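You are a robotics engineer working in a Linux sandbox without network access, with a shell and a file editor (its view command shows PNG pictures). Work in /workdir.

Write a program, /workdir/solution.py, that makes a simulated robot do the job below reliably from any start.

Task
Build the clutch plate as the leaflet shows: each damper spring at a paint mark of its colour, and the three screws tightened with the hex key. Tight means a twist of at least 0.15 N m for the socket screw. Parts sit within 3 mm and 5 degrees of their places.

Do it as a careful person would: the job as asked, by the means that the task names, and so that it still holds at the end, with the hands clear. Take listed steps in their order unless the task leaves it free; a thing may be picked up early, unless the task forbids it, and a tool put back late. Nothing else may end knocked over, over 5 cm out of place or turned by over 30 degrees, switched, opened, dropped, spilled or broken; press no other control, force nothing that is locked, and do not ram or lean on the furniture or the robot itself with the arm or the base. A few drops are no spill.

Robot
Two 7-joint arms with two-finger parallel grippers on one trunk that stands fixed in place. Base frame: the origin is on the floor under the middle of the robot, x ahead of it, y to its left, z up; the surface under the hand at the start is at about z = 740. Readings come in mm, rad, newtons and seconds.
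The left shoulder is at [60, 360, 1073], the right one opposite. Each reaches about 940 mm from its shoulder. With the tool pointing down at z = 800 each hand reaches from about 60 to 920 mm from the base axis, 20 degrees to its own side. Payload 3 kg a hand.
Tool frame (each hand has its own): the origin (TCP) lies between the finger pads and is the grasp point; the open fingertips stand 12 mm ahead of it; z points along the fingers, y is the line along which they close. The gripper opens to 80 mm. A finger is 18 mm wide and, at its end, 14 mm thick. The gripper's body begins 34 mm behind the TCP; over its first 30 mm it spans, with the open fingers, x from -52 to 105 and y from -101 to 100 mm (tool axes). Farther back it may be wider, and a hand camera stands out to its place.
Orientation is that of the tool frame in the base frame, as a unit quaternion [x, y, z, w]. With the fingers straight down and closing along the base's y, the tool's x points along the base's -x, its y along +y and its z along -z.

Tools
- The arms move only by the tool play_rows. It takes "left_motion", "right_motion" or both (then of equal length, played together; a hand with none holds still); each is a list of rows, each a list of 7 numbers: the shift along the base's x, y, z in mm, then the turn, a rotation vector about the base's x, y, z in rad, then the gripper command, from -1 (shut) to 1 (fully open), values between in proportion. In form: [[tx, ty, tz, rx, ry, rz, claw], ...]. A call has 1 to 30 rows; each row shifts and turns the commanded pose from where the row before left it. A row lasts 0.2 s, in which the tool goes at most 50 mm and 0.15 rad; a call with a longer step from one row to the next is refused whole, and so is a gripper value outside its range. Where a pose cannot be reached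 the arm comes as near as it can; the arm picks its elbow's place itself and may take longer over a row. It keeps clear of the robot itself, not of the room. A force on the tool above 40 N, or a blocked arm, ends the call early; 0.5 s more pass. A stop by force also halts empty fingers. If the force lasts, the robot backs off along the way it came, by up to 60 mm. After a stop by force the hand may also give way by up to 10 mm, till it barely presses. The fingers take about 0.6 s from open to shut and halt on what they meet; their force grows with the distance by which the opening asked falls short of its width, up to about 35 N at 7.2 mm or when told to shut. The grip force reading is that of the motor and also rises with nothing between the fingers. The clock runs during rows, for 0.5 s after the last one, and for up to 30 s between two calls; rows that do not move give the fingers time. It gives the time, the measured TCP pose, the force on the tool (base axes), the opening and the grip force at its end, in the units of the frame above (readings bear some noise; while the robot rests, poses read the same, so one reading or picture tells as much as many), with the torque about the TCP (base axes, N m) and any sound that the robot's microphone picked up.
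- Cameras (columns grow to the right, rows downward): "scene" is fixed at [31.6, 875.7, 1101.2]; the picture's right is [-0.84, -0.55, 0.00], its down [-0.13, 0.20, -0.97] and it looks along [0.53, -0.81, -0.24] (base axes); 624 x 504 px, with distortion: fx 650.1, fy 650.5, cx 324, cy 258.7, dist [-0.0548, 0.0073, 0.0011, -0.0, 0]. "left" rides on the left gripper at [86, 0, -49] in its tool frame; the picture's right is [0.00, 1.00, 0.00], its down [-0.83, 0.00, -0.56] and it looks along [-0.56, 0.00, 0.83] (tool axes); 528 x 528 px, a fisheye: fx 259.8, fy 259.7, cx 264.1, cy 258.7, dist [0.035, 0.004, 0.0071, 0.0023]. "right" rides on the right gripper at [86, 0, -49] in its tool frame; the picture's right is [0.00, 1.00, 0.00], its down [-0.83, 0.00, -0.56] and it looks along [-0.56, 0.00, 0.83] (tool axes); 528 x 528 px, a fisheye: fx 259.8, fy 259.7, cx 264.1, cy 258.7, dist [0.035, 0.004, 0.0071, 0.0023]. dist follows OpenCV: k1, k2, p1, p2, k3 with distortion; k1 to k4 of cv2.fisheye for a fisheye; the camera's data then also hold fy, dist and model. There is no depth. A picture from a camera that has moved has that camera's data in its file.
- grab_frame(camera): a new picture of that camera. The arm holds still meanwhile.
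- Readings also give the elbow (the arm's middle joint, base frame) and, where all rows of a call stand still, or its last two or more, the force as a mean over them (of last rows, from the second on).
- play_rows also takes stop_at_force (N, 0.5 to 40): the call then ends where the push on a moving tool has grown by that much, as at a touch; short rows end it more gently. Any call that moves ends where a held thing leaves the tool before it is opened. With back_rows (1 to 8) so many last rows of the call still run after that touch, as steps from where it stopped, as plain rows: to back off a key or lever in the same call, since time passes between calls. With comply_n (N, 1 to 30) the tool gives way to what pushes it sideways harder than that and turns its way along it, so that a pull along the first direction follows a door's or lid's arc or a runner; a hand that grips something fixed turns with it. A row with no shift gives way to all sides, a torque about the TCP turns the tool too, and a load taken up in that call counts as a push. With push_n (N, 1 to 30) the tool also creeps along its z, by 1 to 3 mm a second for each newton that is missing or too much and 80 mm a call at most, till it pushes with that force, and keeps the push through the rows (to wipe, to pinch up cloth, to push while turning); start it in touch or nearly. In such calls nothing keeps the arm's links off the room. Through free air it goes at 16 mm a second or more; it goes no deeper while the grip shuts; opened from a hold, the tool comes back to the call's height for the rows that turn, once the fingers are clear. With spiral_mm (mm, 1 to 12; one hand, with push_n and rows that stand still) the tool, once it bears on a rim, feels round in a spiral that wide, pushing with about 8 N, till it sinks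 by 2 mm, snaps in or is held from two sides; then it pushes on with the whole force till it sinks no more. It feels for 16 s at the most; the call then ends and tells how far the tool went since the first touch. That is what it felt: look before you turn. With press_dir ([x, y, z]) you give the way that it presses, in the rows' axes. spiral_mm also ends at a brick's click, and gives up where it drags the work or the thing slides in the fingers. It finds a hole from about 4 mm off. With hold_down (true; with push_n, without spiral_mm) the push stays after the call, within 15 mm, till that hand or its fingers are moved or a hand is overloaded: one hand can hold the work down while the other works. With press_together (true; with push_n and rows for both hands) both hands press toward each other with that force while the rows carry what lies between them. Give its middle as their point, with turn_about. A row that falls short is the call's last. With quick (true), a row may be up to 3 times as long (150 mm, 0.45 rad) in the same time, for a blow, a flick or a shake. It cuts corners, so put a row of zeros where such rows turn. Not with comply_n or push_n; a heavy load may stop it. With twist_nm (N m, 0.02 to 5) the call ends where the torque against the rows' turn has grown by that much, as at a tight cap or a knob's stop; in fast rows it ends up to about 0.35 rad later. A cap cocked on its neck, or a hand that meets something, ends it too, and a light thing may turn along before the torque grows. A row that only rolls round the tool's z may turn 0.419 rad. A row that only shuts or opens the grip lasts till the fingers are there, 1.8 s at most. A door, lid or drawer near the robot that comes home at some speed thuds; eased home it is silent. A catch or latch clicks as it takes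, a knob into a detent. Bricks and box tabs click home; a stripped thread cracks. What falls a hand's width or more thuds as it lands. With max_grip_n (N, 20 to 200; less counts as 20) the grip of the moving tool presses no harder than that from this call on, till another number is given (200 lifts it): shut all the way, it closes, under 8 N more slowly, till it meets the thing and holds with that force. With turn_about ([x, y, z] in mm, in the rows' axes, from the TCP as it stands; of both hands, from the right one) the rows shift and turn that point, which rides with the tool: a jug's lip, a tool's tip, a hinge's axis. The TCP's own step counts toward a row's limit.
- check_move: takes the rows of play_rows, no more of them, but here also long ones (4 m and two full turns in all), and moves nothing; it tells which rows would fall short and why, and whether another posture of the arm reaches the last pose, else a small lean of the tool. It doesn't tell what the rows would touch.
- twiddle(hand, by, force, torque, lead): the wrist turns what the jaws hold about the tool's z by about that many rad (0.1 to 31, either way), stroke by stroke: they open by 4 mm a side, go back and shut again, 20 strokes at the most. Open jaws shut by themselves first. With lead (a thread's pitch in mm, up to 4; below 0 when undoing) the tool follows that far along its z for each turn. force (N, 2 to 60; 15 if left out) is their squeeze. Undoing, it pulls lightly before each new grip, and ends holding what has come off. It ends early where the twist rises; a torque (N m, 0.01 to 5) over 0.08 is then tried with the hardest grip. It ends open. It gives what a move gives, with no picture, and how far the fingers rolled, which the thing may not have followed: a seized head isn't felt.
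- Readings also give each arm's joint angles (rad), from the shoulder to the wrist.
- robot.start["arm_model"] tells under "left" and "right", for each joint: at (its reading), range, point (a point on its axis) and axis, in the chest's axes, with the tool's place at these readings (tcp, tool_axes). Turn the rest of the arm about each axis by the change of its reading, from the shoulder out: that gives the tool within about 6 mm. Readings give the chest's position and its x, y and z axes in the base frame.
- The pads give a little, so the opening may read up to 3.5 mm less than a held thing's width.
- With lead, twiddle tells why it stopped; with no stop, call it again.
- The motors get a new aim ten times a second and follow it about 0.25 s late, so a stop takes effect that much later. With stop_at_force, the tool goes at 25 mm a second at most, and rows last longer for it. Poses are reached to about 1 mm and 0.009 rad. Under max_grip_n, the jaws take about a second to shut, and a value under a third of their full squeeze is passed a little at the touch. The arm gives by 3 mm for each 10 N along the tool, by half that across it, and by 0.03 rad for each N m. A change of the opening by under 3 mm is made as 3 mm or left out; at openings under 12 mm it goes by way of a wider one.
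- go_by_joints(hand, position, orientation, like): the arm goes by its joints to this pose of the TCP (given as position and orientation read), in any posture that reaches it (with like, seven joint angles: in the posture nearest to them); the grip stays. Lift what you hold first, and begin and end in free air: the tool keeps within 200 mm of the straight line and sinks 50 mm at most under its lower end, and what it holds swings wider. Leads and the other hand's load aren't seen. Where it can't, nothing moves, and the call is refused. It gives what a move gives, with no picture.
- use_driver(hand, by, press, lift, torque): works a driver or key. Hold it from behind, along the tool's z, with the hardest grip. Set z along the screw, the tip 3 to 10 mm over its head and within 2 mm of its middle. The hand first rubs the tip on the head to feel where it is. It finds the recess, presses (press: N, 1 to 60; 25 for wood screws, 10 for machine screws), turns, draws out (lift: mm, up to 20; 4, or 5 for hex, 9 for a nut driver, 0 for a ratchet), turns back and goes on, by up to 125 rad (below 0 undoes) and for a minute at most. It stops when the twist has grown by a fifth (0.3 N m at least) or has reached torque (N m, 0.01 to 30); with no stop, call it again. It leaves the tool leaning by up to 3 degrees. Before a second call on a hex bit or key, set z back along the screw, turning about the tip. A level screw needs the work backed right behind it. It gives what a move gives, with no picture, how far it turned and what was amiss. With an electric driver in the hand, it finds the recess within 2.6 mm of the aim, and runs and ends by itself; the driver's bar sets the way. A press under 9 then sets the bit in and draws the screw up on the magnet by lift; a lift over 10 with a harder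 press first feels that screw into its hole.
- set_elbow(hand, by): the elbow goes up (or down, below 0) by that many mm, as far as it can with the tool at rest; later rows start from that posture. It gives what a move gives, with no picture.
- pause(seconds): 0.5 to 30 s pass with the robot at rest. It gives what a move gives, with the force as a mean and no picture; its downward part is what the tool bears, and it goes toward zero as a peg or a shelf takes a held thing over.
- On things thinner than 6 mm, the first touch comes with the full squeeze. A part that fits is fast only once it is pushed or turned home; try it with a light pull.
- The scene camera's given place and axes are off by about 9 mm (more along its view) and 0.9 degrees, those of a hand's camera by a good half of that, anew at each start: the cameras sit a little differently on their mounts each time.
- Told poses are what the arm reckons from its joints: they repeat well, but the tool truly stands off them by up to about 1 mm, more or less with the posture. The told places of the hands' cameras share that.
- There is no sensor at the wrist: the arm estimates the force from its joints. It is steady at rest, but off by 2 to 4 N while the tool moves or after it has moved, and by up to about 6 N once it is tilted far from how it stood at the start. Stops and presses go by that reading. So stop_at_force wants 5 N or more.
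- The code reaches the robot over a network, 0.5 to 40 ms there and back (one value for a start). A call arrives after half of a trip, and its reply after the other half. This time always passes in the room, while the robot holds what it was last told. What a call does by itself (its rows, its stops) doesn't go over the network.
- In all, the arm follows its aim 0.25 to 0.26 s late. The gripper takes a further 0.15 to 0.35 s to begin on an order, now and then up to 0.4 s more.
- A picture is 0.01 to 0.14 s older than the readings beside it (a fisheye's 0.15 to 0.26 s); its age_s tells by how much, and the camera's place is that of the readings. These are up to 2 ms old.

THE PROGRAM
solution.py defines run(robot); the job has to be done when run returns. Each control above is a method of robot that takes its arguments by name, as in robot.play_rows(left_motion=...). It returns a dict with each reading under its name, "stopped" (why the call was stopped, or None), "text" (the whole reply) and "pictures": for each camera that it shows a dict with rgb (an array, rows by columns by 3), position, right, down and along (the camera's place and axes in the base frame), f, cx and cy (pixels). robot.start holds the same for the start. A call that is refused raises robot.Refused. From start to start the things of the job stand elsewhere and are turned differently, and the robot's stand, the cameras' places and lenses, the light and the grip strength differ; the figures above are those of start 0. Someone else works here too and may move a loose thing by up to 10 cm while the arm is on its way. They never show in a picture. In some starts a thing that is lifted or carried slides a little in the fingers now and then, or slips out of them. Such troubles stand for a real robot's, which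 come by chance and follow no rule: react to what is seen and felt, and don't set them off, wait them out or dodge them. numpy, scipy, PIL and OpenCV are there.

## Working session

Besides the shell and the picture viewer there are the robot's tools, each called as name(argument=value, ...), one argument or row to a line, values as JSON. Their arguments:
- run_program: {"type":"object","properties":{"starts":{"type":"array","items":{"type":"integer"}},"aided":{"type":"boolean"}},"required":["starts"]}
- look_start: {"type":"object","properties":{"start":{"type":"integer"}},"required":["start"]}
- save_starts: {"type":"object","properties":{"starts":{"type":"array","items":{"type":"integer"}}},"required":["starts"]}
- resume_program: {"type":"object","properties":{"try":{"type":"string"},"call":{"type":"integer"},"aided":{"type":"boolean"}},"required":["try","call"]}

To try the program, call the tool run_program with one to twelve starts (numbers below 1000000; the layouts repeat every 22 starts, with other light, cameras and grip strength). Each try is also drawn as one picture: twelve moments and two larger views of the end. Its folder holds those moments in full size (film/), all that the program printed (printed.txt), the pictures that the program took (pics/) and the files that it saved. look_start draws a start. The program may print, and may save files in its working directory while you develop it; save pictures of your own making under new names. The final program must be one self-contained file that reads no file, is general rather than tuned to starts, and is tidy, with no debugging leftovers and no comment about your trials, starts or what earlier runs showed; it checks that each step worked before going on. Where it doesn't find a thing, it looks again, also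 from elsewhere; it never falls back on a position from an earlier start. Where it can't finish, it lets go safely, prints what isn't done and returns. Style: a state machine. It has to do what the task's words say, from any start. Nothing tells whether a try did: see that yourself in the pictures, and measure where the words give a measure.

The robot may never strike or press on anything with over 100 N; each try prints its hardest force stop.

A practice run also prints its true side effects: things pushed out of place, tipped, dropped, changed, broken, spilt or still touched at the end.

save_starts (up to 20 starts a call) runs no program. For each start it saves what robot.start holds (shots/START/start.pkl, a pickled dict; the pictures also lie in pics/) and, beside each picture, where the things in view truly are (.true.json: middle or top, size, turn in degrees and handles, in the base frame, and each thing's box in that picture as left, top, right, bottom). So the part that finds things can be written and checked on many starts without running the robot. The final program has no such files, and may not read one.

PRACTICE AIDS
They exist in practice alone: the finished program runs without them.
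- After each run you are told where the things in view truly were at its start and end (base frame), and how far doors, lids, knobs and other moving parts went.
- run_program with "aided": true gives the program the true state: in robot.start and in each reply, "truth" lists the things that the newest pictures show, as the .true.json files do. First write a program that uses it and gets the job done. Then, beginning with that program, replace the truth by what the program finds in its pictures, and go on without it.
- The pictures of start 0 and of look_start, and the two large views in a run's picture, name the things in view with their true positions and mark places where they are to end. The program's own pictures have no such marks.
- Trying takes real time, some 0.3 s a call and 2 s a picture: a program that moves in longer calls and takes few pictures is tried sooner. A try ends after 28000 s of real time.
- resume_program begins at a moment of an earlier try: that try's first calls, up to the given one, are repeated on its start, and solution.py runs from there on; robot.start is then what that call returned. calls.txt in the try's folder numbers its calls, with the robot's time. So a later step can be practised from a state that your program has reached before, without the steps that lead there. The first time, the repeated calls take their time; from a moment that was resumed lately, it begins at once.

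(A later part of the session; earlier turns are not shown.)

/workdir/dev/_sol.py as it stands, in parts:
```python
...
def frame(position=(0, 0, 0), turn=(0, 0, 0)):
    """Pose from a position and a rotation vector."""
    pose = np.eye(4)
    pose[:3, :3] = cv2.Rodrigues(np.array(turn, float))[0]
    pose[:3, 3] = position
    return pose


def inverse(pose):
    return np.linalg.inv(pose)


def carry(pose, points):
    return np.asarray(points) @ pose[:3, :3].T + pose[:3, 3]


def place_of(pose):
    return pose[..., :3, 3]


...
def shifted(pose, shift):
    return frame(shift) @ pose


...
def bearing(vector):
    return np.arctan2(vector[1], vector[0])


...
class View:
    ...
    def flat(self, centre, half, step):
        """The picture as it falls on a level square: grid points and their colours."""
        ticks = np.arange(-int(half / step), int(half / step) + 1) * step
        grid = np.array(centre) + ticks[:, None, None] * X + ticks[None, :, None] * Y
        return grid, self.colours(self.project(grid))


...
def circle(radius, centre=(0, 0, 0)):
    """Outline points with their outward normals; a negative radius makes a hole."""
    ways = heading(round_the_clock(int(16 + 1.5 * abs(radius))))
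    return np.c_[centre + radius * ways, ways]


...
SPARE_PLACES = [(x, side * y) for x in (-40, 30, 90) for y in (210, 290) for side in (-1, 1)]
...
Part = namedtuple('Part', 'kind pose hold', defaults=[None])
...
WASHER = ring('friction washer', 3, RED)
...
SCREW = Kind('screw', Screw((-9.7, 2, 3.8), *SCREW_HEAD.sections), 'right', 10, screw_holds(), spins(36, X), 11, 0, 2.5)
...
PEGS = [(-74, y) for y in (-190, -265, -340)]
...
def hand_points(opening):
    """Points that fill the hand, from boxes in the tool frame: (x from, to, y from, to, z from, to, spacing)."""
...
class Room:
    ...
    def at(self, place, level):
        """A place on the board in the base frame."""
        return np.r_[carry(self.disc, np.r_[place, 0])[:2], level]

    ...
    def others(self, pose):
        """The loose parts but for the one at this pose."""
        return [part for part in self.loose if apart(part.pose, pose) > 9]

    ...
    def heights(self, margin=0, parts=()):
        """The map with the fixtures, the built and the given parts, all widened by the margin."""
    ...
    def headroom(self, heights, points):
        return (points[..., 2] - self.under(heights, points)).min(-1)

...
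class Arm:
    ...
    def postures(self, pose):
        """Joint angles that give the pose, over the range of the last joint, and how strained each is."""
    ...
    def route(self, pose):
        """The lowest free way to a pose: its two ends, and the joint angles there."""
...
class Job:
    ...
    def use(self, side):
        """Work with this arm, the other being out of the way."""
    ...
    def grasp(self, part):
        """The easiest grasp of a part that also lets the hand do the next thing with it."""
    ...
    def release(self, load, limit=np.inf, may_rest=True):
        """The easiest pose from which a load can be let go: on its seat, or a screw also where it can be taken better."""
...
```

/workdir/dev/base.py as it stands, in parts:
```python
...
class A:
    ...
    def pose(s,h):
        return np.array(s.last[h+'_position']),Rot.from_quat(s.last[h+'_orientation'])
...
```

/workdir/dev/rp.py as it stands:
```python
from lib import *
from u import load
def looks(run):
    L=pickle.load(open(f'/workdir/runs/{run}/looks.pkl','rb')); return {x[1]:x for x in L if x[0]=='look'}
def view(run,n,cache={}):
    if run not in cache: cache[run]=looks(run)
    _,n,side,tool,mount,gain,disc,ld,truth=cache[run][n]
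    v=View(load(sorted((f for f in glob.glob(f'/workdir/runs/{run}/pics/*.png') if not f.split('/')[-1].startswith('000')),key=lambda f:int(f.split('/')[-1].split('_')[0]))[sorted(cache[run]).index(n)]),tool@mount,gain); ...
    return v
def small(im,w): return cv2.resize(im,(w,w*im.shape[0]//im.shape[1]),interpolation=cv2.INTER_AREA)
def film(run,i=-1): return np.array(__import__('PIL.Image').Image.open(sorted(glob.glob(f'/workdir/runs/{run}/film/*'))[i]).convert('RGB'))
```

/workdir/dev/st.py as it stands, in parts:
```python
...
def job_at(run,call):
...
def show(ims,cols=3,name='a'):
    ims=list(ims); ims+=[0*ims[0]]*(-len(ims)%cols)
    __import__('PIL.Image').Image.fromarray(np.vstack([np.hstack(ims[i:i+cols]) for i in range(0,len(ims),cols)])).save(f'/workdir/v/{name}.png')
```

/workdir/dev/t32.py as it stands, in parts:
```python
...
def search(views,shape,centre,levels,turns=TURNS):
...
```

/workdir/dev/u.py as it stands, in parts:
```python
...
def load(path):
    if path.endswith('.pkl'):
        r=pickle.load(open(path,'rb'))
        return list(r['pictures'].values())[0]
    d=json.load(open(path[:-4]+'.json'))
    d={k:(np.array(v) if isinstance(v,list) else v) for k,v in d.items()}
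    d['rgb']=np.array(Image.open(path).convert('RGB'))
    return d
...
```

```bash
cd /workdir/dev; sed -n '541,547p;559,566p' ../runs/021_start102/calls.txt; cat > t60.py <<'E'
from st import *
j=job_at('021_start102',541); a=j.arm
print(a.limits, a.pivots[0], j.room.disc[:3,3])
part=[p for p in j.room.loose if p.kind is SCREW]; print([place_of(p.pose) for p in part])
L=pickle.load(open('/workdir/runs/021_start102/looks.pkl','rb'))
f=[x for x in L if x[0]=='fit' and x[2][-1]==541][-2]; print(f[1],place_of(f[4]))
g=j.grasp(Part(SCREW,f[4])); print(g.cost,place_of(g.pose),np.degrees(bearing(-g.pose[:3,0])),g.pose[:3,2].round(2))
np.set_printoptions(precision=2)
for l in (0,32,45,60,80,100,120):
    q,s=a.postures(shifted(g.pose,l*Z)); print(l,q[s.argmin()],s.min(),(s<np.inf).sum())
print(a.joints,place_of(a.goal))
a.opening=28
st,en,f,l=a.route(shifted(g.pose,32*Z)); print(place_of(st),place_of(en),f,l)
d=pickle.load(open('/workdir/runs/021_start102/states.pkl','rb'))
for k in (545,563): r=d[k]['reply']; print(k,r['right_position'],r['right_joint angles'],r['right_orientation'])
E
python3 t60.py
```

```text
541 680.4 s grab_frame
542 683.4 s play_rows
543 685.5 s play_rows
544 691.5 s go_by_joints
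545 692.9 s play_rows
546 694.4 s pause
547 695.6 s play_rows
559 713.5 s grab_frame
560 716.4 s play_rows
561 722.5 s play_rows
562 723.3 s play_rows
563 724.9 s pause
564 725.6 s play_rows
565 727.2 s play_rows
566 728.8 s pause
[[-2.86  2.86]
 [-1.73  1.73]
 [-2.86  2.86]
 [ 0.1   3.04]
 [-2.86  2.86]
 [-0.58  3.12]
 [-3.65  2.08]] [  60.34 -359.88 1073.  ] [547.38 -29.81 778.3 ]
[array([ 366.46, -323.59,  750.3 ])]
screw [ 367.93 -321.37  751.23]
29.573653244973148 [ 358.69 -322.52  755.3 ] 180.0 [ 0.15 -0.   -0.99]
0 [-0.07  0.38  0.29  2.99  0.37 -0.39 -3.3 ] 0.910148128541331 40
32 [ 0.77  0.27 -0.82  2.99 -0.82 -0.28 -2.35] 2.0391380559806978 23
45 [ 0.83  0.2  -0.93  2.99 -0.97 -0.21 -2.25] 2.4229291511868896 27
60 [ 0.05  0.06 -0.23  2.95 -1.32 -0.04 -2.  ] 2.1193889804240755 14
80 [ 1.07 -0.17 -1.27  2.99 -1.21  0.14 -2.15] 3.783672989707817 6
100 [-0.53 -0.28  0.97  3.05  0.97  0.21 -3.65] inf 0
120 [-0.52 -0.45  0.98  3.05  0.99  0.37 -3.65] inf 0
[ 0.39 -0.07  0.03  2.9   0.01  0.32  0.41] [ 374.23 -220.13  847.42]
[ 374.23 -220.13  980.  ] [ 358.69 -322.52  980.  ] [ 0.39 -0.51  0.03  2.83  0.02  0.82  0.4 ] [-0.51 -0.99  0.8   3.    0.81  0.96 -3.57]
545 [359.7, -321.7, 922.2] [-0.555, -0.796, 0.977, 3.033, 0.99, 0.728, -3.641] [0.997, -0.001, 0.074, 0.001]
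563 [356.5, -320.9, 838.3] [0.749, -0.138, -0.909, 3.028, -1.061, 0.101, -2.19] [0.997, -0.031, 0.075, 0.0]
```

```bash
cd /workdir/dev; grep -n "TROUBLE\|MISSED\|REFUSED" ../runs/021_start91/log.txt | cut -c1-130 | head -24; awk '$1>=325 && $1<=372' ../runs/021_start91/log.txt | grep -v "grip \|spot\|dark" | cut -c1-200 | head -40; grep -n "TROUBLE\|MISSED\|REFUSED" ../runs/021_start89/log.txt | cut -c1-130 | head -8
```

```text
188: 139  169.4 TROUBLE the left arm did not get to its place
376: 285  348.8 REFUSED go_by_joints it found no way there; nothing moved
414: 319  391.4 TROUBLE the friction washer cannot be put in as it is held
446: 342  421.6   MISSED the friction washer is not where it was seen
447: 342  421.6 TROUBLE the friction washer is not where it was seen
860: 718  950.8 TROUBLE the right arm did not get to its place
1351:1177 1580.7 TROUBLE the screw does not get tight
 326  403.7   look right [456.9 280.8 777.7] w 57.1 truth-load [ 0.3 -1.  -1.7] y-100.0 t0
 327  405.8    ! play_rows stopped in row 8 (right hand): the force on the tool changed by as much as was asked; the  []
 327  405.8   feel [457.4 280.4 758.3] off [-0.4  0.2  9.3] F [-2.1, 0.2, 2.7] w 57.1
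 329  407.9 STATE find friction washer 7
 330  409.3   travel right [416.6 317.1 858. ] yaw 140 tilt 0 [ 1.1  0.9  0.1  1.2 -0.1  1.  -1.3]
 332  410.4   look right [416.3 317.5 858.4] w 69.0 
 333  412.8   travel right [399.4 337.3 802.7] yaw -160 tilt 0 [ 1.1  1.1  0.   1.  -0.   1.  -2.4]
 335  413.8   look right [399.2 337.8 803. ] w 69.0 
 336  416.0   travel right [386.  251.3 802.7] yaw 140 tilt 0 [ 1.1  0.8  0.   1.6 -0.   0.7 -1.4]
 338  417.0   look right [386.1 251.3 802.8] w 69.0 
 338  417.0    fit friction washer [332, 335, 338] q=0.56 [457.4 281.2 757.6] d [ 1.3 -0.2  2.3] deg [-2.4  2.2 -0.7]
 338  417.0    fit friction washer [332, 335, 338] q=0.58 [457.4 281.1 757.6] d [0.1 0.  0.4] deg [-0.8  0.1 -0.4]
 338  417.0    fit friction washer [332, 335, 338] q=0.57 [457.4 281.2 757.6] d [0.1 0.1 0.3] deg [-0.7  0.2 -0.6]
 338  417.0    fit friction washer [332, 335, 338] q=0.57 [457.4 281.2 757.6] d [0.  0.1 0. ] deg [-0.4  0.  -0.3]
 338  417.0    fit friction washer [332, 335, 338] q=0.58 [457.4 281.3 757.6] d [-0.   0.   0.1] deg [-0.1 -0.2 -0.4]
 338  417.0    fit friction washer [332, 335, 338] q=0.30 [457.4 281.1 755.3] d [ 0. -0.  0.] deg [0. 0. 0.]
 338  417.0    fit friction washer [338] q=0.34 [457.1 281.  756.3] d [-0.3 -0.1  1. ] deg [0. 0. 0.]
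 338  417.0   aim friction washer [457.4 281.1 755.3] axis [1.7 0. ] cost 1.8 hold 0 0 slant 0 truth [([457.0, 280.0, 755.0], 3)]
 338  417.0 STATE pick friction washer 7
 340  420.6   travel right [457.4 281.1 796.7] yaw 142 tilt 0 [ 1.   1.   0.   1.2 -0.   0.9 -1.4]
 342  421.6   look right [457.5 280.8 796.7] w 69.0 
 342  421.6    fit friction washer [332, 335, 338, 342] q=0.61 [457.4 281.1 757.5] d [-0.  -0.   2.2] deg [-2.1  2.4 -0.1]
 342  421.6    fit friction washer [332, 335, 338, 342] q=0.26 [457.4 281.1 755.3] d [0. 0. 0.] deg [ 0.  0. -0.]
 342  421.6    fit friction washer [342] q=0.22 [457.2 281.2 756.1] d [-0.2  0.1  0.8] deg [ 0.  0. -0.]
 342  421.6   MISSED the friction washer is not where it was seen
 342  421.6 TROUBLE the friction washer is not where it was seen
 342  421.6 STATE recover friction washer 7
 344  424.5 STATE find friction washer 7
 345  425.7   travel right [415.7 317.7 852.7] yaw 140 tilt 0 [ 1.1  1.   0.   1.2 -0.   1.  -1.3]
 347  426.7   look right [415.7 317.9 852.8] w 69.0 
 348  429.1   travel right [401.3 337.2 802.7] yaw -160 tilt 0 [ 1.1  1.1  0.1  1.  -0.1  1.  -2.4]
 350  430.1   look right [401.2 337.3 803. ] w 69.0 
 351  432.4   travel right [388.  251.2 802.7] yaw 140 tilt 0 [ 1.1  0.8  0.   1.6 -0.   0.7 -1.3]
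 353  433.4   look right [388.  251.2 802. ] w 69.0 
 353  433.4    fit friction washer [347, 350, 353] q=0.55 [457.5 281.1 757.6] d [-0.5 -0.4  2.3] deg [-2.   2.6  0.5]
 353  433.4    fit friction washer [347, 350, 353] q=0.57 [457.5 281.1 757.6] d [0.  0.  0.1] deg [-0.2 -0.   0.4]
 353  433.4    fit friction washer [347, 350, 353] q=0.58 [457.5 281.  757.6] d [ 0.1 -0.   0. ] deg [-0.   0.1  0.5]
 353  433.4    fit friction washer [347, 350, 353] q=0.57 [457.5 281.1 757.6] d [ 0. -0.  0.] deg [-0.  -0.   0.4]
 353  433.4    fit friction washer [347, 350, 353] q=0.56 [457.5 281.1 757.6] d [0.1 0.  0. ] deg [-0.1  0.1  0.4]
 353  433.4    fit friction washer [347, 350, 353] q=0.29 [457.6 281.1 755.3] d [0.1 0.  0. ] deg [0. 0. 0.]
337: 256  297.0   MISSED the yellow spring is not where it was seen
338: 256  297.0 TROUBLE the yellow spring is not where it was seen
344: 261  303.4   MISSED the yellow spring is not where it was seen
407: 308  354.6   MISSED the friction washer cannot be grasped there
423: 321  377.5   MISSED the friction washer cannot be grasped there
454: 341  405.2 TROUBLE no friction washer is within reach
470: 356  423.1   MISSED the friction washer cannot be grasped there
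486: 369  446.3   MISSED the friction washer cannot be grasped there
```

```bash
cd /workdir/dev; awk '$1>=298 && $1<=325' ../runs/021_start91/log.txt | grep -v "spot\|dark" | cut -c1-220 | head -40; awk '$1>=250 && $1<=268' ../runs/021_start89/log.txt | grep -v "spot\|dark" | cut -c1-200 | head -40
```

```text
 300  369.8   travel left [491.9  64.9 863.8] yaw -90 tilt 0 [ 0.6  0.3  0.   2.3 -0.   0.6 -1. ]
 302  370.9   look left [491.5  64.9 863.9] w 11.9 
 302  370.9    fit yellow spring [302] q=0.82 [498.2 121.5 787.5] d [0.7 0.2 3.2] deg [ 0.  0. -0.]
 302  370.9 STATE next_step friction washer 7
 302  370.9 STATE find friction washer 7
 303  373.4   travel left [ 400.  470. 1250.] yaw 0 tilt 0 [-0.3 -0.6  0.   2.2  0.   1.6 -0.3]
 305  376.9   travel right [ 425.6 -216.5  860.7] yaw 90 tilt 0 [ 0.3 -0.   0.1  2.8 -0.   0.4 -1.2]
 307  378.0   look right [ 425.4 -216.   861. ] w 47.9 
 307  378.0    fit friction washer [307] q=0.55 [ 423.6 -269.8  763.3] d [-0.1 -1.1  0. ] deg [0. 0. 0.]
 307  378.0   aim friction washer [ 423.6 -269.8  763.3] axis [0. 0.] cost 5.8 hold 0 0 slant 0 truth [([423.0, -270.0, 761.0], 0)]
 307  378.0 STATE pick friction washer 7
 308  379.4   grip right 68 -> 67.7
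 311  384.3   travel right [ 423.6 -269.8  804.7] yaw 150 tilt 0 [ 0.2  0.2  0.   2.8 -0.   0.2 -2.4]
 313  385.3   look right [ 423.7 -270.2  805. ] w 67.7 
 313  385.3    fit friction washer [307, 313] q=0.61 [ 423.5 -270.   764.1] d [-0.1 -0.2  0.8] deg [ 0.3 -0.5 -0. ]
 313  385.3    fit friction washer [307, 313] q=0.56 [ 423.4 -269.8  763.3] d [-0.1  0.2  0. ] deg [ 0.  0. -0.]
 313  385.3    fit friction washer [313] q=0.68 [ 423.8 -270.2  764.1] d [ 0.3 -0.4  0.8] deg [ 0.  0. -0.]
 313  385.3   aim friction washer [ 423.4 -269.8  763.3] axis [0. 0.] cost 5.7 hold 0 0 slant 0 truth [([423.0, -270.0, 761.0], 0)]
 313  385.3   grip right 68 -> 67.7
 315  387.8   feel [ 423.4 -269.8  770.9] off [-0.1 -0.5 -0.7] F [1.5, -0.9, 2.1] w 67.7
 316  389.4   grip right 0 -> 57.1
 319  391.4   look right [ 423.1 -270.4  799.9] w 57.1 truth-load [ 0.1  0.2 -0.9] y-90.0 t0
 319  391.4 STATE place friction washer 7
 319  391.4 TROUBLE the friction washer cannot be put in as it is held
 319  391.4 STATE recover friction washer 7
 324  402.6   travel right [457.4 280.4 777.3] yaw 140 tilt 0 [ 0.9  1.1  0.2  1.2 -0.2  0.9 -1.3]
 250  291.2   travel left [359.2 250.3 856. ] yaw -42 tilt 0 [ 0.3 -0.2  0.   3.   0.   0.3 -0.4]
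 252  292.2   look left [359.1 250.3 856. ] w 12.0 
 252  292.2    fit yellow spring [252] q=0.66 [312.9 293.4 762.3] d [-1.2 -0.7  0. ] deg [ 0.   0.  -3.4]
 252  292.2   aim yellow spring [312.9 293.4 762.3] axis [134.1   0. ] cost 3.8 hold 0 0.0 slant 14 truth [([313.0, 293.0, 762.0], 0)]
 252  292.2 STATE pick yellow spring 8
 253  293.6   grip left 48 -> 48.0
 254  295.9   travel left [315.5 295.9 808.9] yaw 44 tilt 14 [-0.6 -0.1  0.9  3.   0.7  0.4  0.4]
 256  297.0   look left [315.6 296.4 808.9] w 48.0 
 256  297.0    fit yellow spring [252, 256] q=0.39 [313.1 293.2 762.4] d [ 0.2 -0.1  0.1] deg [-0.  -4.8 -0.2]
 256  297.0    fit yellow spring [252, 256] q=0.36 [313.  293.1 762. ] d [ 0.  -0.1 -0.3] deg [-0.  -0.8 -0.5]
 256  297.0    fit yellow spring [252, 256] q=0.35 [313.1 293.  761.8] d [-0.  -0.1 -0.1] deg [-0.  -0.4  0.2]
 256  297.0    fit yellow spring [252, 256] q=0.36 [313.1 293.2 762.2] d [-0.1  0.1  0.4] deg [ 0.   0.2 -0.3]
 256  297.0    fit yellow spring [252, 256] q=0.39 [313.1 293.2 762.3] d [-0.1  0.1  0.5] deg [ 0.   0.3 -0.2]
 256  297.0    fit yellow spring [252, 256] q=0.40 [313.  293.3 763.4] d [-0.1  0.1  0. ] deg [0. 0. 0.]
 256  297.0    fit yellow spring [256] q=0.00 [313.  293.3 763.4] d [0. 0. 0.] deg [0. 0. 0.]
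 256  297.0   MISSED the yellow spring is not where it was seen
 256  297.0 TROUBLE the yellow spring is not where it was seen
 256  297.0 STATE recover yellow spring 8
 258  300.0 STATE find yellow spring 8
 259  302.4   travel left [375.8 281.4 856. ] yaw -12 tilt 0 [ 0.2 -0.2  0.   3.   0.   0.3  0. ]
 261  303.4   look left [375.5 281.9 856. ] w 48.0 
 261  303.4   MISSED the yellow spring is not where it was seen
 262  306.1   travel left [ 400.  470. 1250.] yaw 0 tilt 0 [-0.3 -0.6  0.   2.2  0.   1.6 -0.3]
 263  309.4   travel right [385.2 317.8 865.1] yaw 48 tilt 0 [ 1.1  0.9  0.   1.3 -0.   1.   0.3]
 265  310.5   look right [385.4 318.3 865.2] w 47.6 
 266  311.9   travel right [425.3 253.8 815.1] yaw 48 tilt 0 [ 1.   0.8  0.   1.5 -0.   0.8  0.2]
 268  312.9   look right [425.4 253.6 815.2] w 47.6 
```

```bash
cd /workdir/dev; cat > t61.py <<'E'
from st import *
np.set_printoptions(precision=2,suppress=True)
j=job_at('021_start91',319); a=j.arm; load=a.load
print(load.pose, j.todo[0].kind.name, [ (p.kind.name,place_of(p.pose).round(1).tolist()) for p in j.room.built])
H=j.room.heights(1)
for extra in (0,2,6,7,8):
    poses=shifted(a.disc@j.todo[0].pose@load.kind.alike@inverse(load.pose),(3+extra)*Z)
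    print(extra,np.array([j.room.headroom(H,carry(p,hand_points(61))) for p in poses])[:12], place_of(poses[0]))
print(j.release(load).cost)
E
python3 t61.py
```

```text
[[-1.    0.    0.   -0.26]
 [ 0.    1.   -0.    0.  ]
 [-0.   -0.   -1.    7.  ]
 [ 0.    0.    0.    1.  ]] friction washer [('hex key', [353.3, -279.4, 860.3]), ('friction washer', [497.3, 70.6, 781.3]), ('hub', [497.4, 69.3, 787.3]), ('red spring', [497.3, 17.3, 784.3]), ('red spring', [542.4, 95.2, 784.3]), ('red spring', [452.4, 95.3, 784.3]), ('yellow spring', [542.4, 43.2, 784.3]), ('yellow spring', [452.3, 43.3, 784.3]), ('yellow spring', [497.4, 121.3, 784.3])]
0 [-5.9  -5.9  -5.9  -5.9  -5.89 -5.9  -5.9  -5.9  -5.9  -5.9  -5.89 -5.9 ] [497.01  70.59 800.3 ]
2 [-3.9  -3.9  -3.9  -3.9  -3.89 -3.9  -3.9  -3.9  -3.9  -3.9  -3.89 -3.9 ] [497.01  70.59 802.3 ]
6 [0.1  0.1  0.1  0.1  0.11 0.1  0.1  0.1  0.1  0.1  0.11 0.1 ] [497.01  70.59 806.3 ]
7 [1.1  1.1  1.1  1.1  1.11 1.1  1.1  1.1  1.1  1.1  1.11 1.1 ] [497.01  70.59 807.3 ]
8 [2.1  2.1  2.1  2.1  2.11 2.1  2.1  2.1  2.1  2.1  2.11 2.1 ] [497.01  70.59 808.3 ]
inf
```

```bash
cd /workdir/dev; cat > t62.py <<'E'
from st import *
np.set_printoptions(precision=2,suppress=True)
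j=job_at('021_start89',321); a=j.use('right') if j.arm.side=='right' else j.arm
print(j.arm.side,[(p.kind.name,place_of(p.pose).round(1).tolist()) for p in j.room.loose], place_of(j.room.disc))
part=Part(WASHER,frame(j.room.at(PEGS[2],763.3)))
maps=j.room.maps(j.room.others(part.pose))
for yaw in range(0,360,10):
    p=part.pose@frame(turn=np.radians(yaw)*Z)@WASHER.holds[0].pose
    hr=[round(float(j.room.headroom(h,carry(p,hand_points(68)))),1) for h,_ in maps]
    if max(hr)>-5:
        q,s=a.postures(p); q2,s2=a.postures(shifted(p,45*Z)); print(yaw,hr,round(s.min(),1),round(s2.min(),1),q2[s2.argmin()])
g=j.grasp(part); print(g.cost)
E
python3 t62.py; awk '$1>=300 && $1<=322' ../runs/021_start89/log.txt | grep -v "dark" | cut -c1-200 | head -30
```

```text
right [('friction washer', [372.2, -421.2, 763.3]), ('preload ring', [372.2, -345.3, 762.3]), ('cover', [505.7, -338.0, 754.8])] [447.03 -79.8  778.3 ]
160 [-45.6, -45.6, -45.6, -1.6] 0.3 0.6 [-0.64  0.    0.45  2.96 -0.01  0.17 -2.97]
170 [-45.6, -45.6, -1.6, -1.6] 0.3 0.6 [-0.62  0.    0.43  2.96 -0.01  0.17 -3.15]
180 [-45.6, -1.6, -1.6, -1.6] 0.3 0.6 [-0.6   0.    0.41  2.96 -0.01  0.17 -3.32]
190 [-45.6, -45.6, -1.6, -1.6] 0.3 0.6 [-0.58  0.    0.39  2.96 -0.01  0.17 -3.5 ]
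200 [-45.6, -45.6, -45.6, -1.6] 0.3 2.3 [-1.59  0.03  1.35  2.96 -0.16  0.18 -3.57]
210 [-45.6, -45.6, -45.6, 8.4] 0.4 2.4 [-1.7   0.09  1.38  2.95 -0.44  0.2  -3.55]
220 [-62.6, -45.6, -35.6, 2.4] 0.4 2.4 [ 1.31  0.08 -1.39  2.95  0.4   0.19  1.98]
8.204690855525783
 301  348.7   travel right [ 434.6 -458.   816.1] yaw 30 tilt 0 [-0.2  0.1 -0.1  2.8  0.1  0.3 -0.8]
 303  349.7   look right [ 434.2 -458.3  815.8] w 12.0 
 306  353.6   travel right [ 406.8 -344.   816.1] yaw 0 tilt 0 [ 0.   0.1  0.   2.9 -0.   0.2  0.1]
 308  354.6   look right [ 406.4 -344.4  815.7] w 12.0 
 308  354.6    fit friction washer [299, 303, 308] q=0.61 [ 372.8 -419.8  763.6] d [ 0.6 -0.6  0.3] deg [-0.2 -0.5  0.9]
 308  354.6    fit friction washer [299, 303, 308] q=0.59 [ 372.9 -419.8  763.3] d [0.1 0.  0. ] deg [0. 0. 0.]
 308  354.6    fit friction washer [308] q=0.76 [ 372.9 -419.7  763.7] d [0.  0.1 0.4] deg [0. 0. 0.]
 308  354.6   MISSED the friction washer cannot be grasped there
 309  357.9   travel right [ 400. -360. 1370.] yaw 0 tilt 0 [ 0.  -0.5 -0.   1.8 -0.   1.9  0. ]
 310  363.0   travel left [ 371.3 -356.3  857. ] yaw 90 tilt 0 [ 1.   1.   0.2  1.  -0.2  1.1 -3.5]
 312  364.1   look left [ 371.1 -356.2  857. ] w 48.0 
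 312  364.1    spot friction washer [(0.76, [374.0, -419.0])]
 314  366.5   travel left [ 393.6 -358.4  811.8] yaw 120 tilt 23 [ 0.9  1.2  0.3  0.9  0.1  1.1 -3.2]
 316  367.5   look left [ 393.6 -358.1  812.2] w 48.0 
 319  376.4   travel left [ 417.1 -348.2  807. ] yaw 0 tilt 0 [ 1.1  1.2 -0.   0.8  0.   1.1  1.1]
 321  377.5   look left [ 417.  -347.8  807.2] w 48.0 
 321  377.5    fit friction washer [312, 316, 321] q=0.52 [ 373.6 -420.   763.8] d [-0.7 -0.8  0.5] deg [ 0.4 -0.3 -0.7]
 321  377.5    fit friction washer [312, 316, 321] q=0.54 [ 373.5 -420.1  763.8] d [ 0.  -0.1  0. ] deg [ 0.4  0.  -0.9]
 321  377.5    fit friction washer [312, 316, 321] q=0.54 [ 373.5 -420.1  763.8] d [ 0.  -0.1  0. ] deg [ 0.4  0.2 -0.8]
 321  377.5    fit friction washer [312, 316, 321] q=0.56 [ 373.5 -420.   763.8] d [ 0.  -0.   0.1] deg [ 0.1  0.  -0.8]
 321  377.5    fit friction washer [312, 316, 321] q=0.53 [ 373.5 -420.1  763.8] d [-0.  -0.1  0.1] deg [ 0.3 -0.3 -0.9]
 321  377.5    fit friction washer [312, 316, 321] q=0.48 [ 373.4 -419.9  763.3] d [-0.1  0.   0. ] deg [ 0.  0. -0.]
 321  377.5    fit friction washer [321] q=0.64 [ 373.3 -419.   764.2] d [-0.2  0.9  0.9] deg [ 0.  0. -0.]
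 321  377.5   MISSED the friction washer cannot be grasped there
 322  383.2   travel left [ 400.  470. 1250.] yaw 0 tilt 0 [-0.3 -0.6  0.   2.2  0.   1.6 -0.3]
```

```bash
cd /workdir/dev; for s in 88 89 90 91 94 96 97 99 102 104 107 109; do echo "$s $(grep -o 'hardest press of base, trunk or arm so far: [0-9]* N' ../runs/021_start$s/log.txt | uniq | tr -dc '0-9\n' | tr '\n' ' ') first at $(grep -m1 'hardest press' ../runs/021_start$s/log.txt | cut -c1-5)"; done; awk '$1>=1100 && $1<=1120' ../runs/021_start88/log.txt | grep -v "spot\|dark\|fit" | cut -c1-260; python3 - <<'E'
import re,glob,numpy as np
Q=[]
for f in glob.glob('/workdir/runs/021*/log.txt'):
    for l in open(f):
        m=re.search(r'travel (\w+) (\[.*?\]) yaw (\S+) tilt (\S+) \[(.*)\]',l)
        if m:
            q=np.array(m.group(5).split(),float)
            if abs(q[2])>0.7 or abs(q[4])>0.9: Q.append((f[18:30].split('/')[0][5:],l[:5],m.group(1),re.sub(' +',' ',m.group(2)),m.group(3),m.group(4),q.tolist()))
print(len(Q))
seen=set()
for q in Q:
    k=(q[0],q[2],tuple(np.round(np.array(q[6])/.5)))
    if k not in seen: seen.add(k); print(*q)
E
```

```text
88 39 58  first at 1110 
89  first at 
90  first at 
91  first at 
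94  first at 
96 54  first at  294 
97  first at 
99  first at 
102  first at 
104  first at 
107 31  first at  319 
109  first at 
1100 1521.0    ! play_rows stopped in row 7 (right hand): the force on the tool changed by as much as was asked; the  []
1100 1521.0   feel [582.3 129.6 903.3] off [-0.5 -0.2  4.3] F [0.7, -1.4, 1.6] w 14.9
1100 1521.0 STATE drive hex key 1
1101 1524.1   turn 1.3 off [0.2 0.2 0. ] z 903.9 F [-0.9, -0.1, 3.3] M [-0.17, 0.14, -0.11] w 14.8 q7 -1.0 True
1101 1524.1   wind False depth 5.4 stroke 4.7
1102 1529.3    ! play_rows stopped in row 20 (right hand): the torque grew by the amount asked; the commanded pose is []
1102 1529.3   turn 3.41 off [0. 0. 0.] z 903.6 F [2.2, 0.2, -2.2] M [-0.19, 0.2, -0.09] w 14.9 q7 0.61 False
1103 1530.8   turn 0.25 off [-0.1 -0.   0. ] z 903.6 F [-1.0, -2.3, -1.5] M [-0.01, -0.04, 0.3] w 15.1 q7 0.81 True
1104 1533.4    ! play_rows stopped in row 7 (right hand): the torque grew by the amount asked; the commanded pose is  []
1104 1533.4   turn 1.36 off [0. 0. 0.] z 903.2 F [0.8, -2.0, -3.3] M [0.01, 0.23, 0.29] w 20.0 q7 1.28 False
1104 1533.4   wind True depth 6.1 stroke 4.7
1105 1534.7   turn -0.44 off [ 0.1  0.5 -0.5] z 902.7 F [-0.1, -0.2, -1.5] M [-0.09, 0.05, -0.28] w 15.7 q7 0.92 True
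1106 1535.8 STATE place hex key 1
1108 1541.7    ! play_rows stopped in row 21 (right hand): the arm was blocked (forearm on something outside); the co ['the right forearm leant on something, up to 24 N']
1108 1541.7 TROUBLE the right arm was stopped on its way
1108 1541.7 STATE recover hex key 1
1109 1543.2    ! pause None ['the right forearm leant on something, up to 12 N']
1110 1544.1    ! play_rows stopped in row 2 (right hand): the arm was blocked (forearm on something outside); the com ['the right forearm leant on something, up to 41 N', 'hardest press of base, trunk or arm so far: 39 N']
1110 1544.1 STATE place hex key 1
1111 1546.0    ! play_rows stopped in row 3 (right hand): the arm was blocked (forearm on something outside); the com ['the right forearm leant on something, up to 60 N', 'hardest press of base, trunk or arm so far: 58 N']
1111 1546.0 TROUBLE the right arm was stopped on its way
1111 1546.0 STATE recover hex key 1
1112 1547.5    ! pause None ['hardest press of base, trunk or arm so far: 58 N']
1113 1548.8    ! play_rows stopped in row 3 (right hand): the arm was blocked (forearm on something outside); the com ['the right forearm leant on something, up to 11 N', 'hardest press of base, trunk or arm so far: 58 N']
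1113 1548.8 STATE place hex key 1
1114 1550.0    ! play_rows None ['hardest press of base, trunk or arm so far: 58 N']
1115 1552.1    ! go_by_joints None ['hardest press of base, trunk or arm so far: 58 N']
1115 1552.1   travel right [ 403.6 -280.4  913.1] yaw -91 tilt 13 [ 0.1 -0.2  0.1  2.7  0.2  0.8  1.6]
1116 1553.1    ! pause None ['hardest press of base, trunk or arm so far: 58 N']
1117 1553.1   look right [ 403.9 -280.2  913.3] w 15.5 truth-load [  1.6   0.9 -49.5] y-89.0 t2
1117 1553.1   key tip in tool [ -9.2  25.2 102.3] [([582.0, 131.0, 793.0], 134.0, 0), ([582.0, 9.0, 793.0], 99.0, 0), ([477.0, 70.0, 793.0], 143.0, 0), ([405.0, -279.0, 866.0], -89.0, 2)]
1118 1553.8    ! play_rows None ['hardest press of base, trunk or arm so far: 58 N']
1119 1558.2    ! play_rows None ['hardest press of base, trunk or arm so far: 58 N']
1119 1558.2   feel [ 403.6 -280.3  857.6] off [-0.2 -0.7  0.5] F [1.3, -0.4, -1.0] w 15.5
1120 1559.8    ! play_rows None ['hardest press of base, trunk or arm so far: 58 N']
1120 1559.8   grip right 21.5 -> 21.4
19
88  564  right [ 355.5 -198.4 787.3] 0 9 [0.4, 0.2, -0.1, 2.8, -1.5, 0.0, 1.8]
88  705  right [477.4 69.9 830.3] -66 0 [1.6, 0.7, -0.8, 2.0, 0.8, 0.8, 1.5]
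88  834  right [582.5 130.4 830.3] -66 0 [1.3, 1.0, -0.8, 1.4, 0.8, 1.0, 1.5]
109  313  right [ 474.1 -369.7 804.7] -140 0 [2.0, -0.4, -2.2, 2.6, -0.9, 0.4, -3.2]
109  529  right [ 401.2 -230.1 828.9] 30 0 [-0.8, 0.1, 1.1, 2.8, -0.4, 0.3, 0.1]
109  593  right [582.8 -89.5 830.3] -94 0 [1.3, 0.7, -0.9, 2.0, 0.8, 0.8, 1.6]
109  718  right [477.6 -29.2 830.3] -58 0 [1.5, 0.6, -0.8, 2.2, 0.7, 0.6, 1.2]
89  254  left [315.5 295.9 808.9] 44 14 [-0.6, -0.1, 0.9, 3.0, 0.7, 0.4, 0.4]
107  310  right [ 472.9 -319.8 804.7] -140 0 [2.3, -0.4, -2.4, 2.6, -0.8, 0.4, -3.2]
107  604  right [582. 80.3 830.3] -68 0 [1.3, 0.9, -0.8, 1.6, 0.8, 0.9, 1.5]
107  687  right [476.8 19.9 830.3] -62 0 [1.6, 0.6, -0.8, 2.1, 0.7, 0.7, 1.3]
97  283  right [ 423.3 -419.7 804.7] -140 0 [-2.3, -0.3, 2.3, 2.8, 0.7, 0.3, 1.8]
97  400  right [ 355.3 -307.7 810.6] -40 0 [-1.4, -0.0, 1.6, 3.0, 0.1, 0.1, 0.8]
97  463  right [532.2 -19.2 830.3] -63 0 [1.4, 0.7, -0.8, 2.0, 0.8, 0.7, 1.2]
97  546  right [ 294. -333.8 787.3] -20 9 [-1.1, -1.2, 1.8, 3.0, 1.7, 1.3, -0.5]
91  286  left [497.4 121.2 823. ] -90 0 [-1.6, -0.6, 2.2, 2.3, 0.9, 0.6, -1.7]
91  571  right [ 309.1 -194.9 787.3] 0 9 [-0.8, -0.7, 2.0, 2.9, 1.8, 0.5, -0.5]
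91  857  right [427.3 70.6 830.3] -48 0 [1.6, 0.6, -0.8, 2.1, 0.7, 0.7, 1.2]
```

```bash
cd /workdir/dev; cat > t63.py <<'E'
from st import *
import os
np.set_printoptions(precision=2,suppress=True,linewidth=200)
rows=[]
for run in sorted(glob.glob('/workdir/runs/021*')):
    name=run.split('/')[-1]; d=pickle.load(open(run+'/states.pkl','rb')); j=job_at(name,100)
    import re
    T={}
    for l in open(run+'/log.txt'):
        m=re.search(r'travel (\w+) (\[.*?\]) yaw (\S+) tilt (\S+) \[(.*)\]',l)
        if m: T[int(l[:5])]=np.array(m.group(5).split(),float)
    for n,x in looks(name).items():
        if n-2 in T:
            q=T[n-2]; P,s=j.arms[x[2]].postures(x[3]); p=P[s.argmin()]
            rows.append((name[9:],n,x[2],p,q,s.min()))
print(len(rows))
dev=lambda r:abs(r[4][4]-r[3][4])>0.3 or abs(r[4][2]+r[4][0]-r[3][2]-r[3][0])>0.4
for lo,hi in((0,2.8),(2.8,2.85),(2.85,2.9),(2.9,2.93),(2.93,2.96),(2.96,2.98),(2.98,3.1)):
    R=[r for r in rows if lo<=r[3][3]<hi and -3.1<r[3][6]<1.5]; print('q4',lo,len(R),sum(map(dev,R)))
for lo,hi in((-4,-3.4),(-3.4,-3.2),(-3.2,-3),(-3,1.3),(1.3,1.6),(1.6,1.8),(1.8,2.2)):
    R=[r for r in rows if lo<=r[3][6]<hi and r[3][3]<2.93]; print('q7',lo,len(R),sum(map(dev,R)))
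seen=set()
for r in rows:
    k=(r[0],tuple((r[3]*2).round()))
    if dev(r) and k not in seen: seen.add(k); print(*r[:5],round(r[5],1))
E
python3 t63.py
```

```text
1579
q4 0 1342 26
q4 2.8 52 3
q4 2.85 35 0
q4 2.9 36 0
q4 2.93 16 1
q4 2.96 15 1
q4 2.98 8 4
q7 -4 13 2
q7 -3.4 20 0
q7 -3.2 8 0
q7 -3 1441 29
q7 1.3 25 1
q7 1.6 23 0
q7 1.8 9 0
102 113 left [ 0.6   0.63 -0.    1.84  0.01  0.67 -2.02] [ 0.2  0.7  0.5  1.8 -0.4  0.7 -1.7] 0.0
102 202 left [ 0.77  0.55 -0.01  2.    0.02  0.6  -1.87] [ 0.4  0.6  0.3  2.  -0.3  0.6 -1.7] 0.0
102 612 right [ 0.29  0.17 -0.01  2.81  0.01  0.16 -1.82] [ 0.7  0.2 -0.3  2.8  0.4  0.2 -2.1] 0.1
107 49 right [ 0.66  0.57  0.    1.96 -0.    0.62 -2.47] [ 0.1  0.7  0.5  1.9 -0.5  0.7 -2.1] 0.0
107 84 left [ 0.62  0.45 -0.01  2.06  0.01  0.63 -0.97] [ 0.2  0.5  0.4  2.  -0.3  0.7 -0.8] 0.0
107 140 left [ 0.54  0.57 -0.01  1.95  0.01  0.62 -2.1 ] [ 0.1  0.6  0.4  1.9 -0.4  0.7 -1.8] 0.0
107 312 right [-0.29  0.24  0.33  2.66 -0.3   0.27 -3.52] [ 2.3 -0.4 -2.4  2.6 -0.8  0.4 -3.2] 0.4
107 884 right [ 0.07 -0.27 -0.01  2.78  0.1   0.79  1.55] [ 0.6 -0.3 -0.6  2.8 -0.2  0.8  1.7] 0.1
109 82 left [ 0.68  0.52 -0.    1.93 -0.    0.68 -1.42] [ 0.3  0.6  0.4  1.9 -0.4  0.7 -1.2] 0.0
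109 201 left [ 0.75  0.54  0.01  2.   -0.01  0.59 -1.85] [ 0.4  0.6  0.4  2.  -0.4  0.6 -1.6] 0.0
109 315 right [-0.6   0.26  0.49  2.65 -0.44  0.28 -3.55] [ 2.  -0.4 -2.2  2.6 -0.9  0.4 -3.2] 0.7
109 435 right [ 0.64  0.64 -0.    1.8   0.    0.7  -2.5 ] [ 0.2  0.7  0.5  1.8 -0.5  0.8 -2.2] 0.0
109 531 right [ 0.39  0.05 -0.03  2.83 -0.01  0.26 -0.15] [-0.8  0.1  1.1  2.8 -0.4  0.3  0.1] 0.1
88 428 right [ 0.73  0.61 -0.01  1.82  0.    0.71 -0.85] [ 0.4  0.6  0.3  1.8 -0.3  0.7 -0.7] 0.0
88 470 right [ 0.62  0.61 -0.    1.86  0.    0.66 -2.52] [ 0.3  0.6  0.4  1.9 -0.3  0.7 -2.3] 0.0
88 566 right [ 0.89  0.22 -0.27  2.95  0.23 -0.14  0.4 ] [ 0.4  0.2 -0.1  2.8 -1.5  0.   1.8] 0.5
89 238 left [ 0.95  0.48 -0.01  2.11  0.01  0.54 -1.67] [ 0.6  0.5  0.3  2.1 -0.3  0.6 -1.5] 0.0
90 82 left [ 0.51  1.1   0.    0.9  -0.01  1.15 -1.57] [ 0.3  1.1  0.4  0.9 -0.4  1.2 -1.4] 0.1
90 209 left [ 0.56  1.17 -0.11  0.9  -0.13  0.96 -2.02] [ 0.4  1.2  0.3  0.9 -0.6  1.  -1.9] 0.2
90 618 left [ 0.57  1.18 -0.13  0.88 -0.11  0.97  1.1 ] [ 0.7  1.2 -0.4  0.9  0.2  1.   1. ] 0.2
91 288 left [ 0.5   0.32 -0.    2.4  -0.    0.42 -1.07] [-1.6 -0.6  2.2  2.3  0.9  0.6 -1.7] 0.0
91 367 right [ 0.79  0.53 -0.01  1.98  0.    0.64  0.95] [ 1.2  0.6 -0.5  2.   0.4  0.7  0.7] 0.0
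91 472 right [ 0.66  0.52  0.    2.03 -0.01  0.59 -2.47] [ 0.2  0.6  0.4  2.  -0.4  0.6 -2.2] 0.0
91 573 right [ 0.67  0.21  0.2   2.99  0.82 -0.22  0.05] [-0.8 -0.7  2.   2.9  1.8  0.5 -0.5] 1.4
94 167 left [ 0.54  1.21  0.02  0.77 -0.01  1.16 -2.07] [ 0.4  1.3  0.4  0.8 -0.5  1.2 -1.9] 0.3
96 49 right [ 0.72  0.49 -0.01  2.11  0.    0.55 -2.25] [ 0.3  0.5  0.4  2.1 -0.4  0.6 -2. ] 0.0
96 324 right [ 0.97  0.9   0.01  1.48 -0.01  0.76  0.1 ] [ 0.6  1.   0.5  1.4 -0.6  0.9  0.4] 0.0
97 82 left [ 0.77  0.52  0.02  1.94 -0.02  0.68 -1.82] [ 0.3  0.6  0.5  1.9 -0.4  0.7 -1.6] 0.0
97 318 right [ 0.03  0.14  0.01  2.82 -0.02  0.18 -1.5 ] [ 0.9  0.2 -0.7  2.8  0.6  0.2 -2. ] 0.1
97 402 right [ 1.73  0.12 -1.35  2.98  0.68  0.18  0.4 ] [-1.4 -0.   1.6  3.   0.1  0.1  0.8] 2.8
97 473 right [ 0.66 -0.2  -0.5   3.   -0.3   0.34  0.45] [-0.1 -0.2  0.4  3.   0.2  0.3  0.1] 1.1
97 504 right [ 0.82 -0.23 -0.71  3.   -0.45  0.35  0.55] [-0.3 -0.2  0.7  3.   0.5  0.4 -0.1] 1.4
97 548 right [ 1.77  0.36 -1.3   3.    1.25  0.47 -0.42] [-1.1 -1.2  1.8  3.   1.7  1.3 -0.5] 4.0
```

```bash
cd /workdir/dev; awk '$1>=272 && $1<=292' ../runs/021_start91/log.txt | grep -v "spot\|dark\|fit\|look" | cut -c1-200; grep -h -B6 REFUSED ../runs/021_start89/log.txt | grep "travel\|REFUSED" | cut -c1-200 | head -8; ls ../shots | head -30 | tr '\n' ' '; python3 - <<'E'
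import json,glob
for s in (0,1,2):
    T={}
    for f in glob.glob(f'/workdir/shots/{s}/pics/*.true.json'):
        d=json.load(open(f)); d=d if isinstance(d,list) else d.get('things',d)
        for t in d: T[(t['name'],tuple(t['centre']))]=t
    print(s,len(T))
print(list(T.values())[0]); print(sorted(k[0] for k in T))
E
```

```text
 272  330.1   aim yellow spring [312.6 511.  750.3] axis [34.8  0. ] cost 2.2 hold 0 0.0 slant 7 truth [([312.0, 511.0, 750.0], 141)]
 272  330.1 STATE pick yellow spring 8
 273  331.5   grip left 48 -> 48.2
 274  334.6   travel left [313.6 509.6 797.2] yaw -55 tilt 7 [-0.6  0.1 -0.1  3.  -0.8  0.2 -0.8]
 276  335.7   aim yellow spring [312.8 511.  750. ] axis [33.7  0. ] cost 1.9 hold 0 0.0 slant 7 truth [([312.0, 511.0, 750.0], 141)]
 276  335.7   grip left 48 -> 48.2
 278  338.8   feel [311.8 512.5 764.9] off [-0.1 -0.   0.4] F [0.4, -2.0, 0.9] w 48.2
 279  340.4   grip left 0 -> 35.0
 282  342.4 STATE place yellow spring 8
 285  348.8 REFUSED go_by_joints it found no way there; nothing moved
 286  349.6   travel left [497.4 121.2 823. ] yaw -90 tilt 0 [-1.6 -0.6  2.2  2.3  0.9  0.6 -1.7]
 290  353.3   feel [497.3 121.9 804.5] off [ 0.1  0.  -0.2] F [1.6, 2.8, -0.6] w 35.0
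 291  354.5   grip left 41.0 -> 40.9
 292  355.4 STATE check yellow spring 8
 392  480.4   travel left [ 400.  470. 1250.] yaw 0 tilt 0 [-0.3 -0.6  0.   2.2  0.   1.6 -0.3]
 393  480.4 REFUSED go_by_joints it found no way there; nothing moved
 585  772.9   travel left [ 400.  470. 1250.] yaw 0 tilt 0 [-0.3 -0.6  0.   2.2  0.   1.6 -0.3]
 586  772.9 REFUSED go_by_joints it found no way there; nothing moved
0 1 10 11 12 13 14 15 16 17 18 19 2 20 21 22 23 3 4 5 6 7 8 9 0 16
1 16
2 16
{'name': 'splined hub', 'centre': [794.0, 338.0, 768.0], 'size': [149.0, 147.0, 32.0], 'yaw': -76.0, 'tilt': 0, 'foot_top_z': [752.0, 784.0], 'box': [247, 254, 330, 319]}
['blue preload ring', 'damper cover', 'friction washer', 'friction washer', 'lined clutch disc', 'long hex key', 'red damper spring', 'red damper spring', 'red damper spring', 'socket screw', 'socket screw', 'socket screw', 'splined hub', 'yellow damper spring', 'yellow damper spring', 'yellow damper spring']
```

```bash
cd /workdir/dev; cat > t64.py <<'E'
from st import *
ims=[]
for run in ('021_start107','021_start109'):
    K=looks(run); acc=None
    best=None
    for n,x in K.items():
        if x[6] is None: continue
        p=carry(inverse(x[6]),place_of(x[3]))
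        if x[3][2,3]>950 and p[1]>200: best=n if best is None else best
    for n in [best]+[n for n,x in K.items() if x[6] is not None and x[3][2,3]>950 and carry(inverse(x[6]),place_of(x[3]))[1]<-150][:1]:
        v=view(run,n); D=v.disc; side=1 if v.side=='left' else -1
        c=carry(D,np.array([-20,side*260,-26.]))
        g,col=v.flat(c,200,0.8); im=np.clip(col[::-1,::-1],0,255).astype(np.uint8).copy()
        for q in SPARE_PLACES:
            w=carry(D,np.array([*q,-26.]))-c; cv2.circle(im,(int(250-w[1]/.8),int(250-w[0]/.8)),4,(0,255,0),1)
        ims.append(im)
show(ims,2)
E
python3 t64.py
```

```text
(no output)
```

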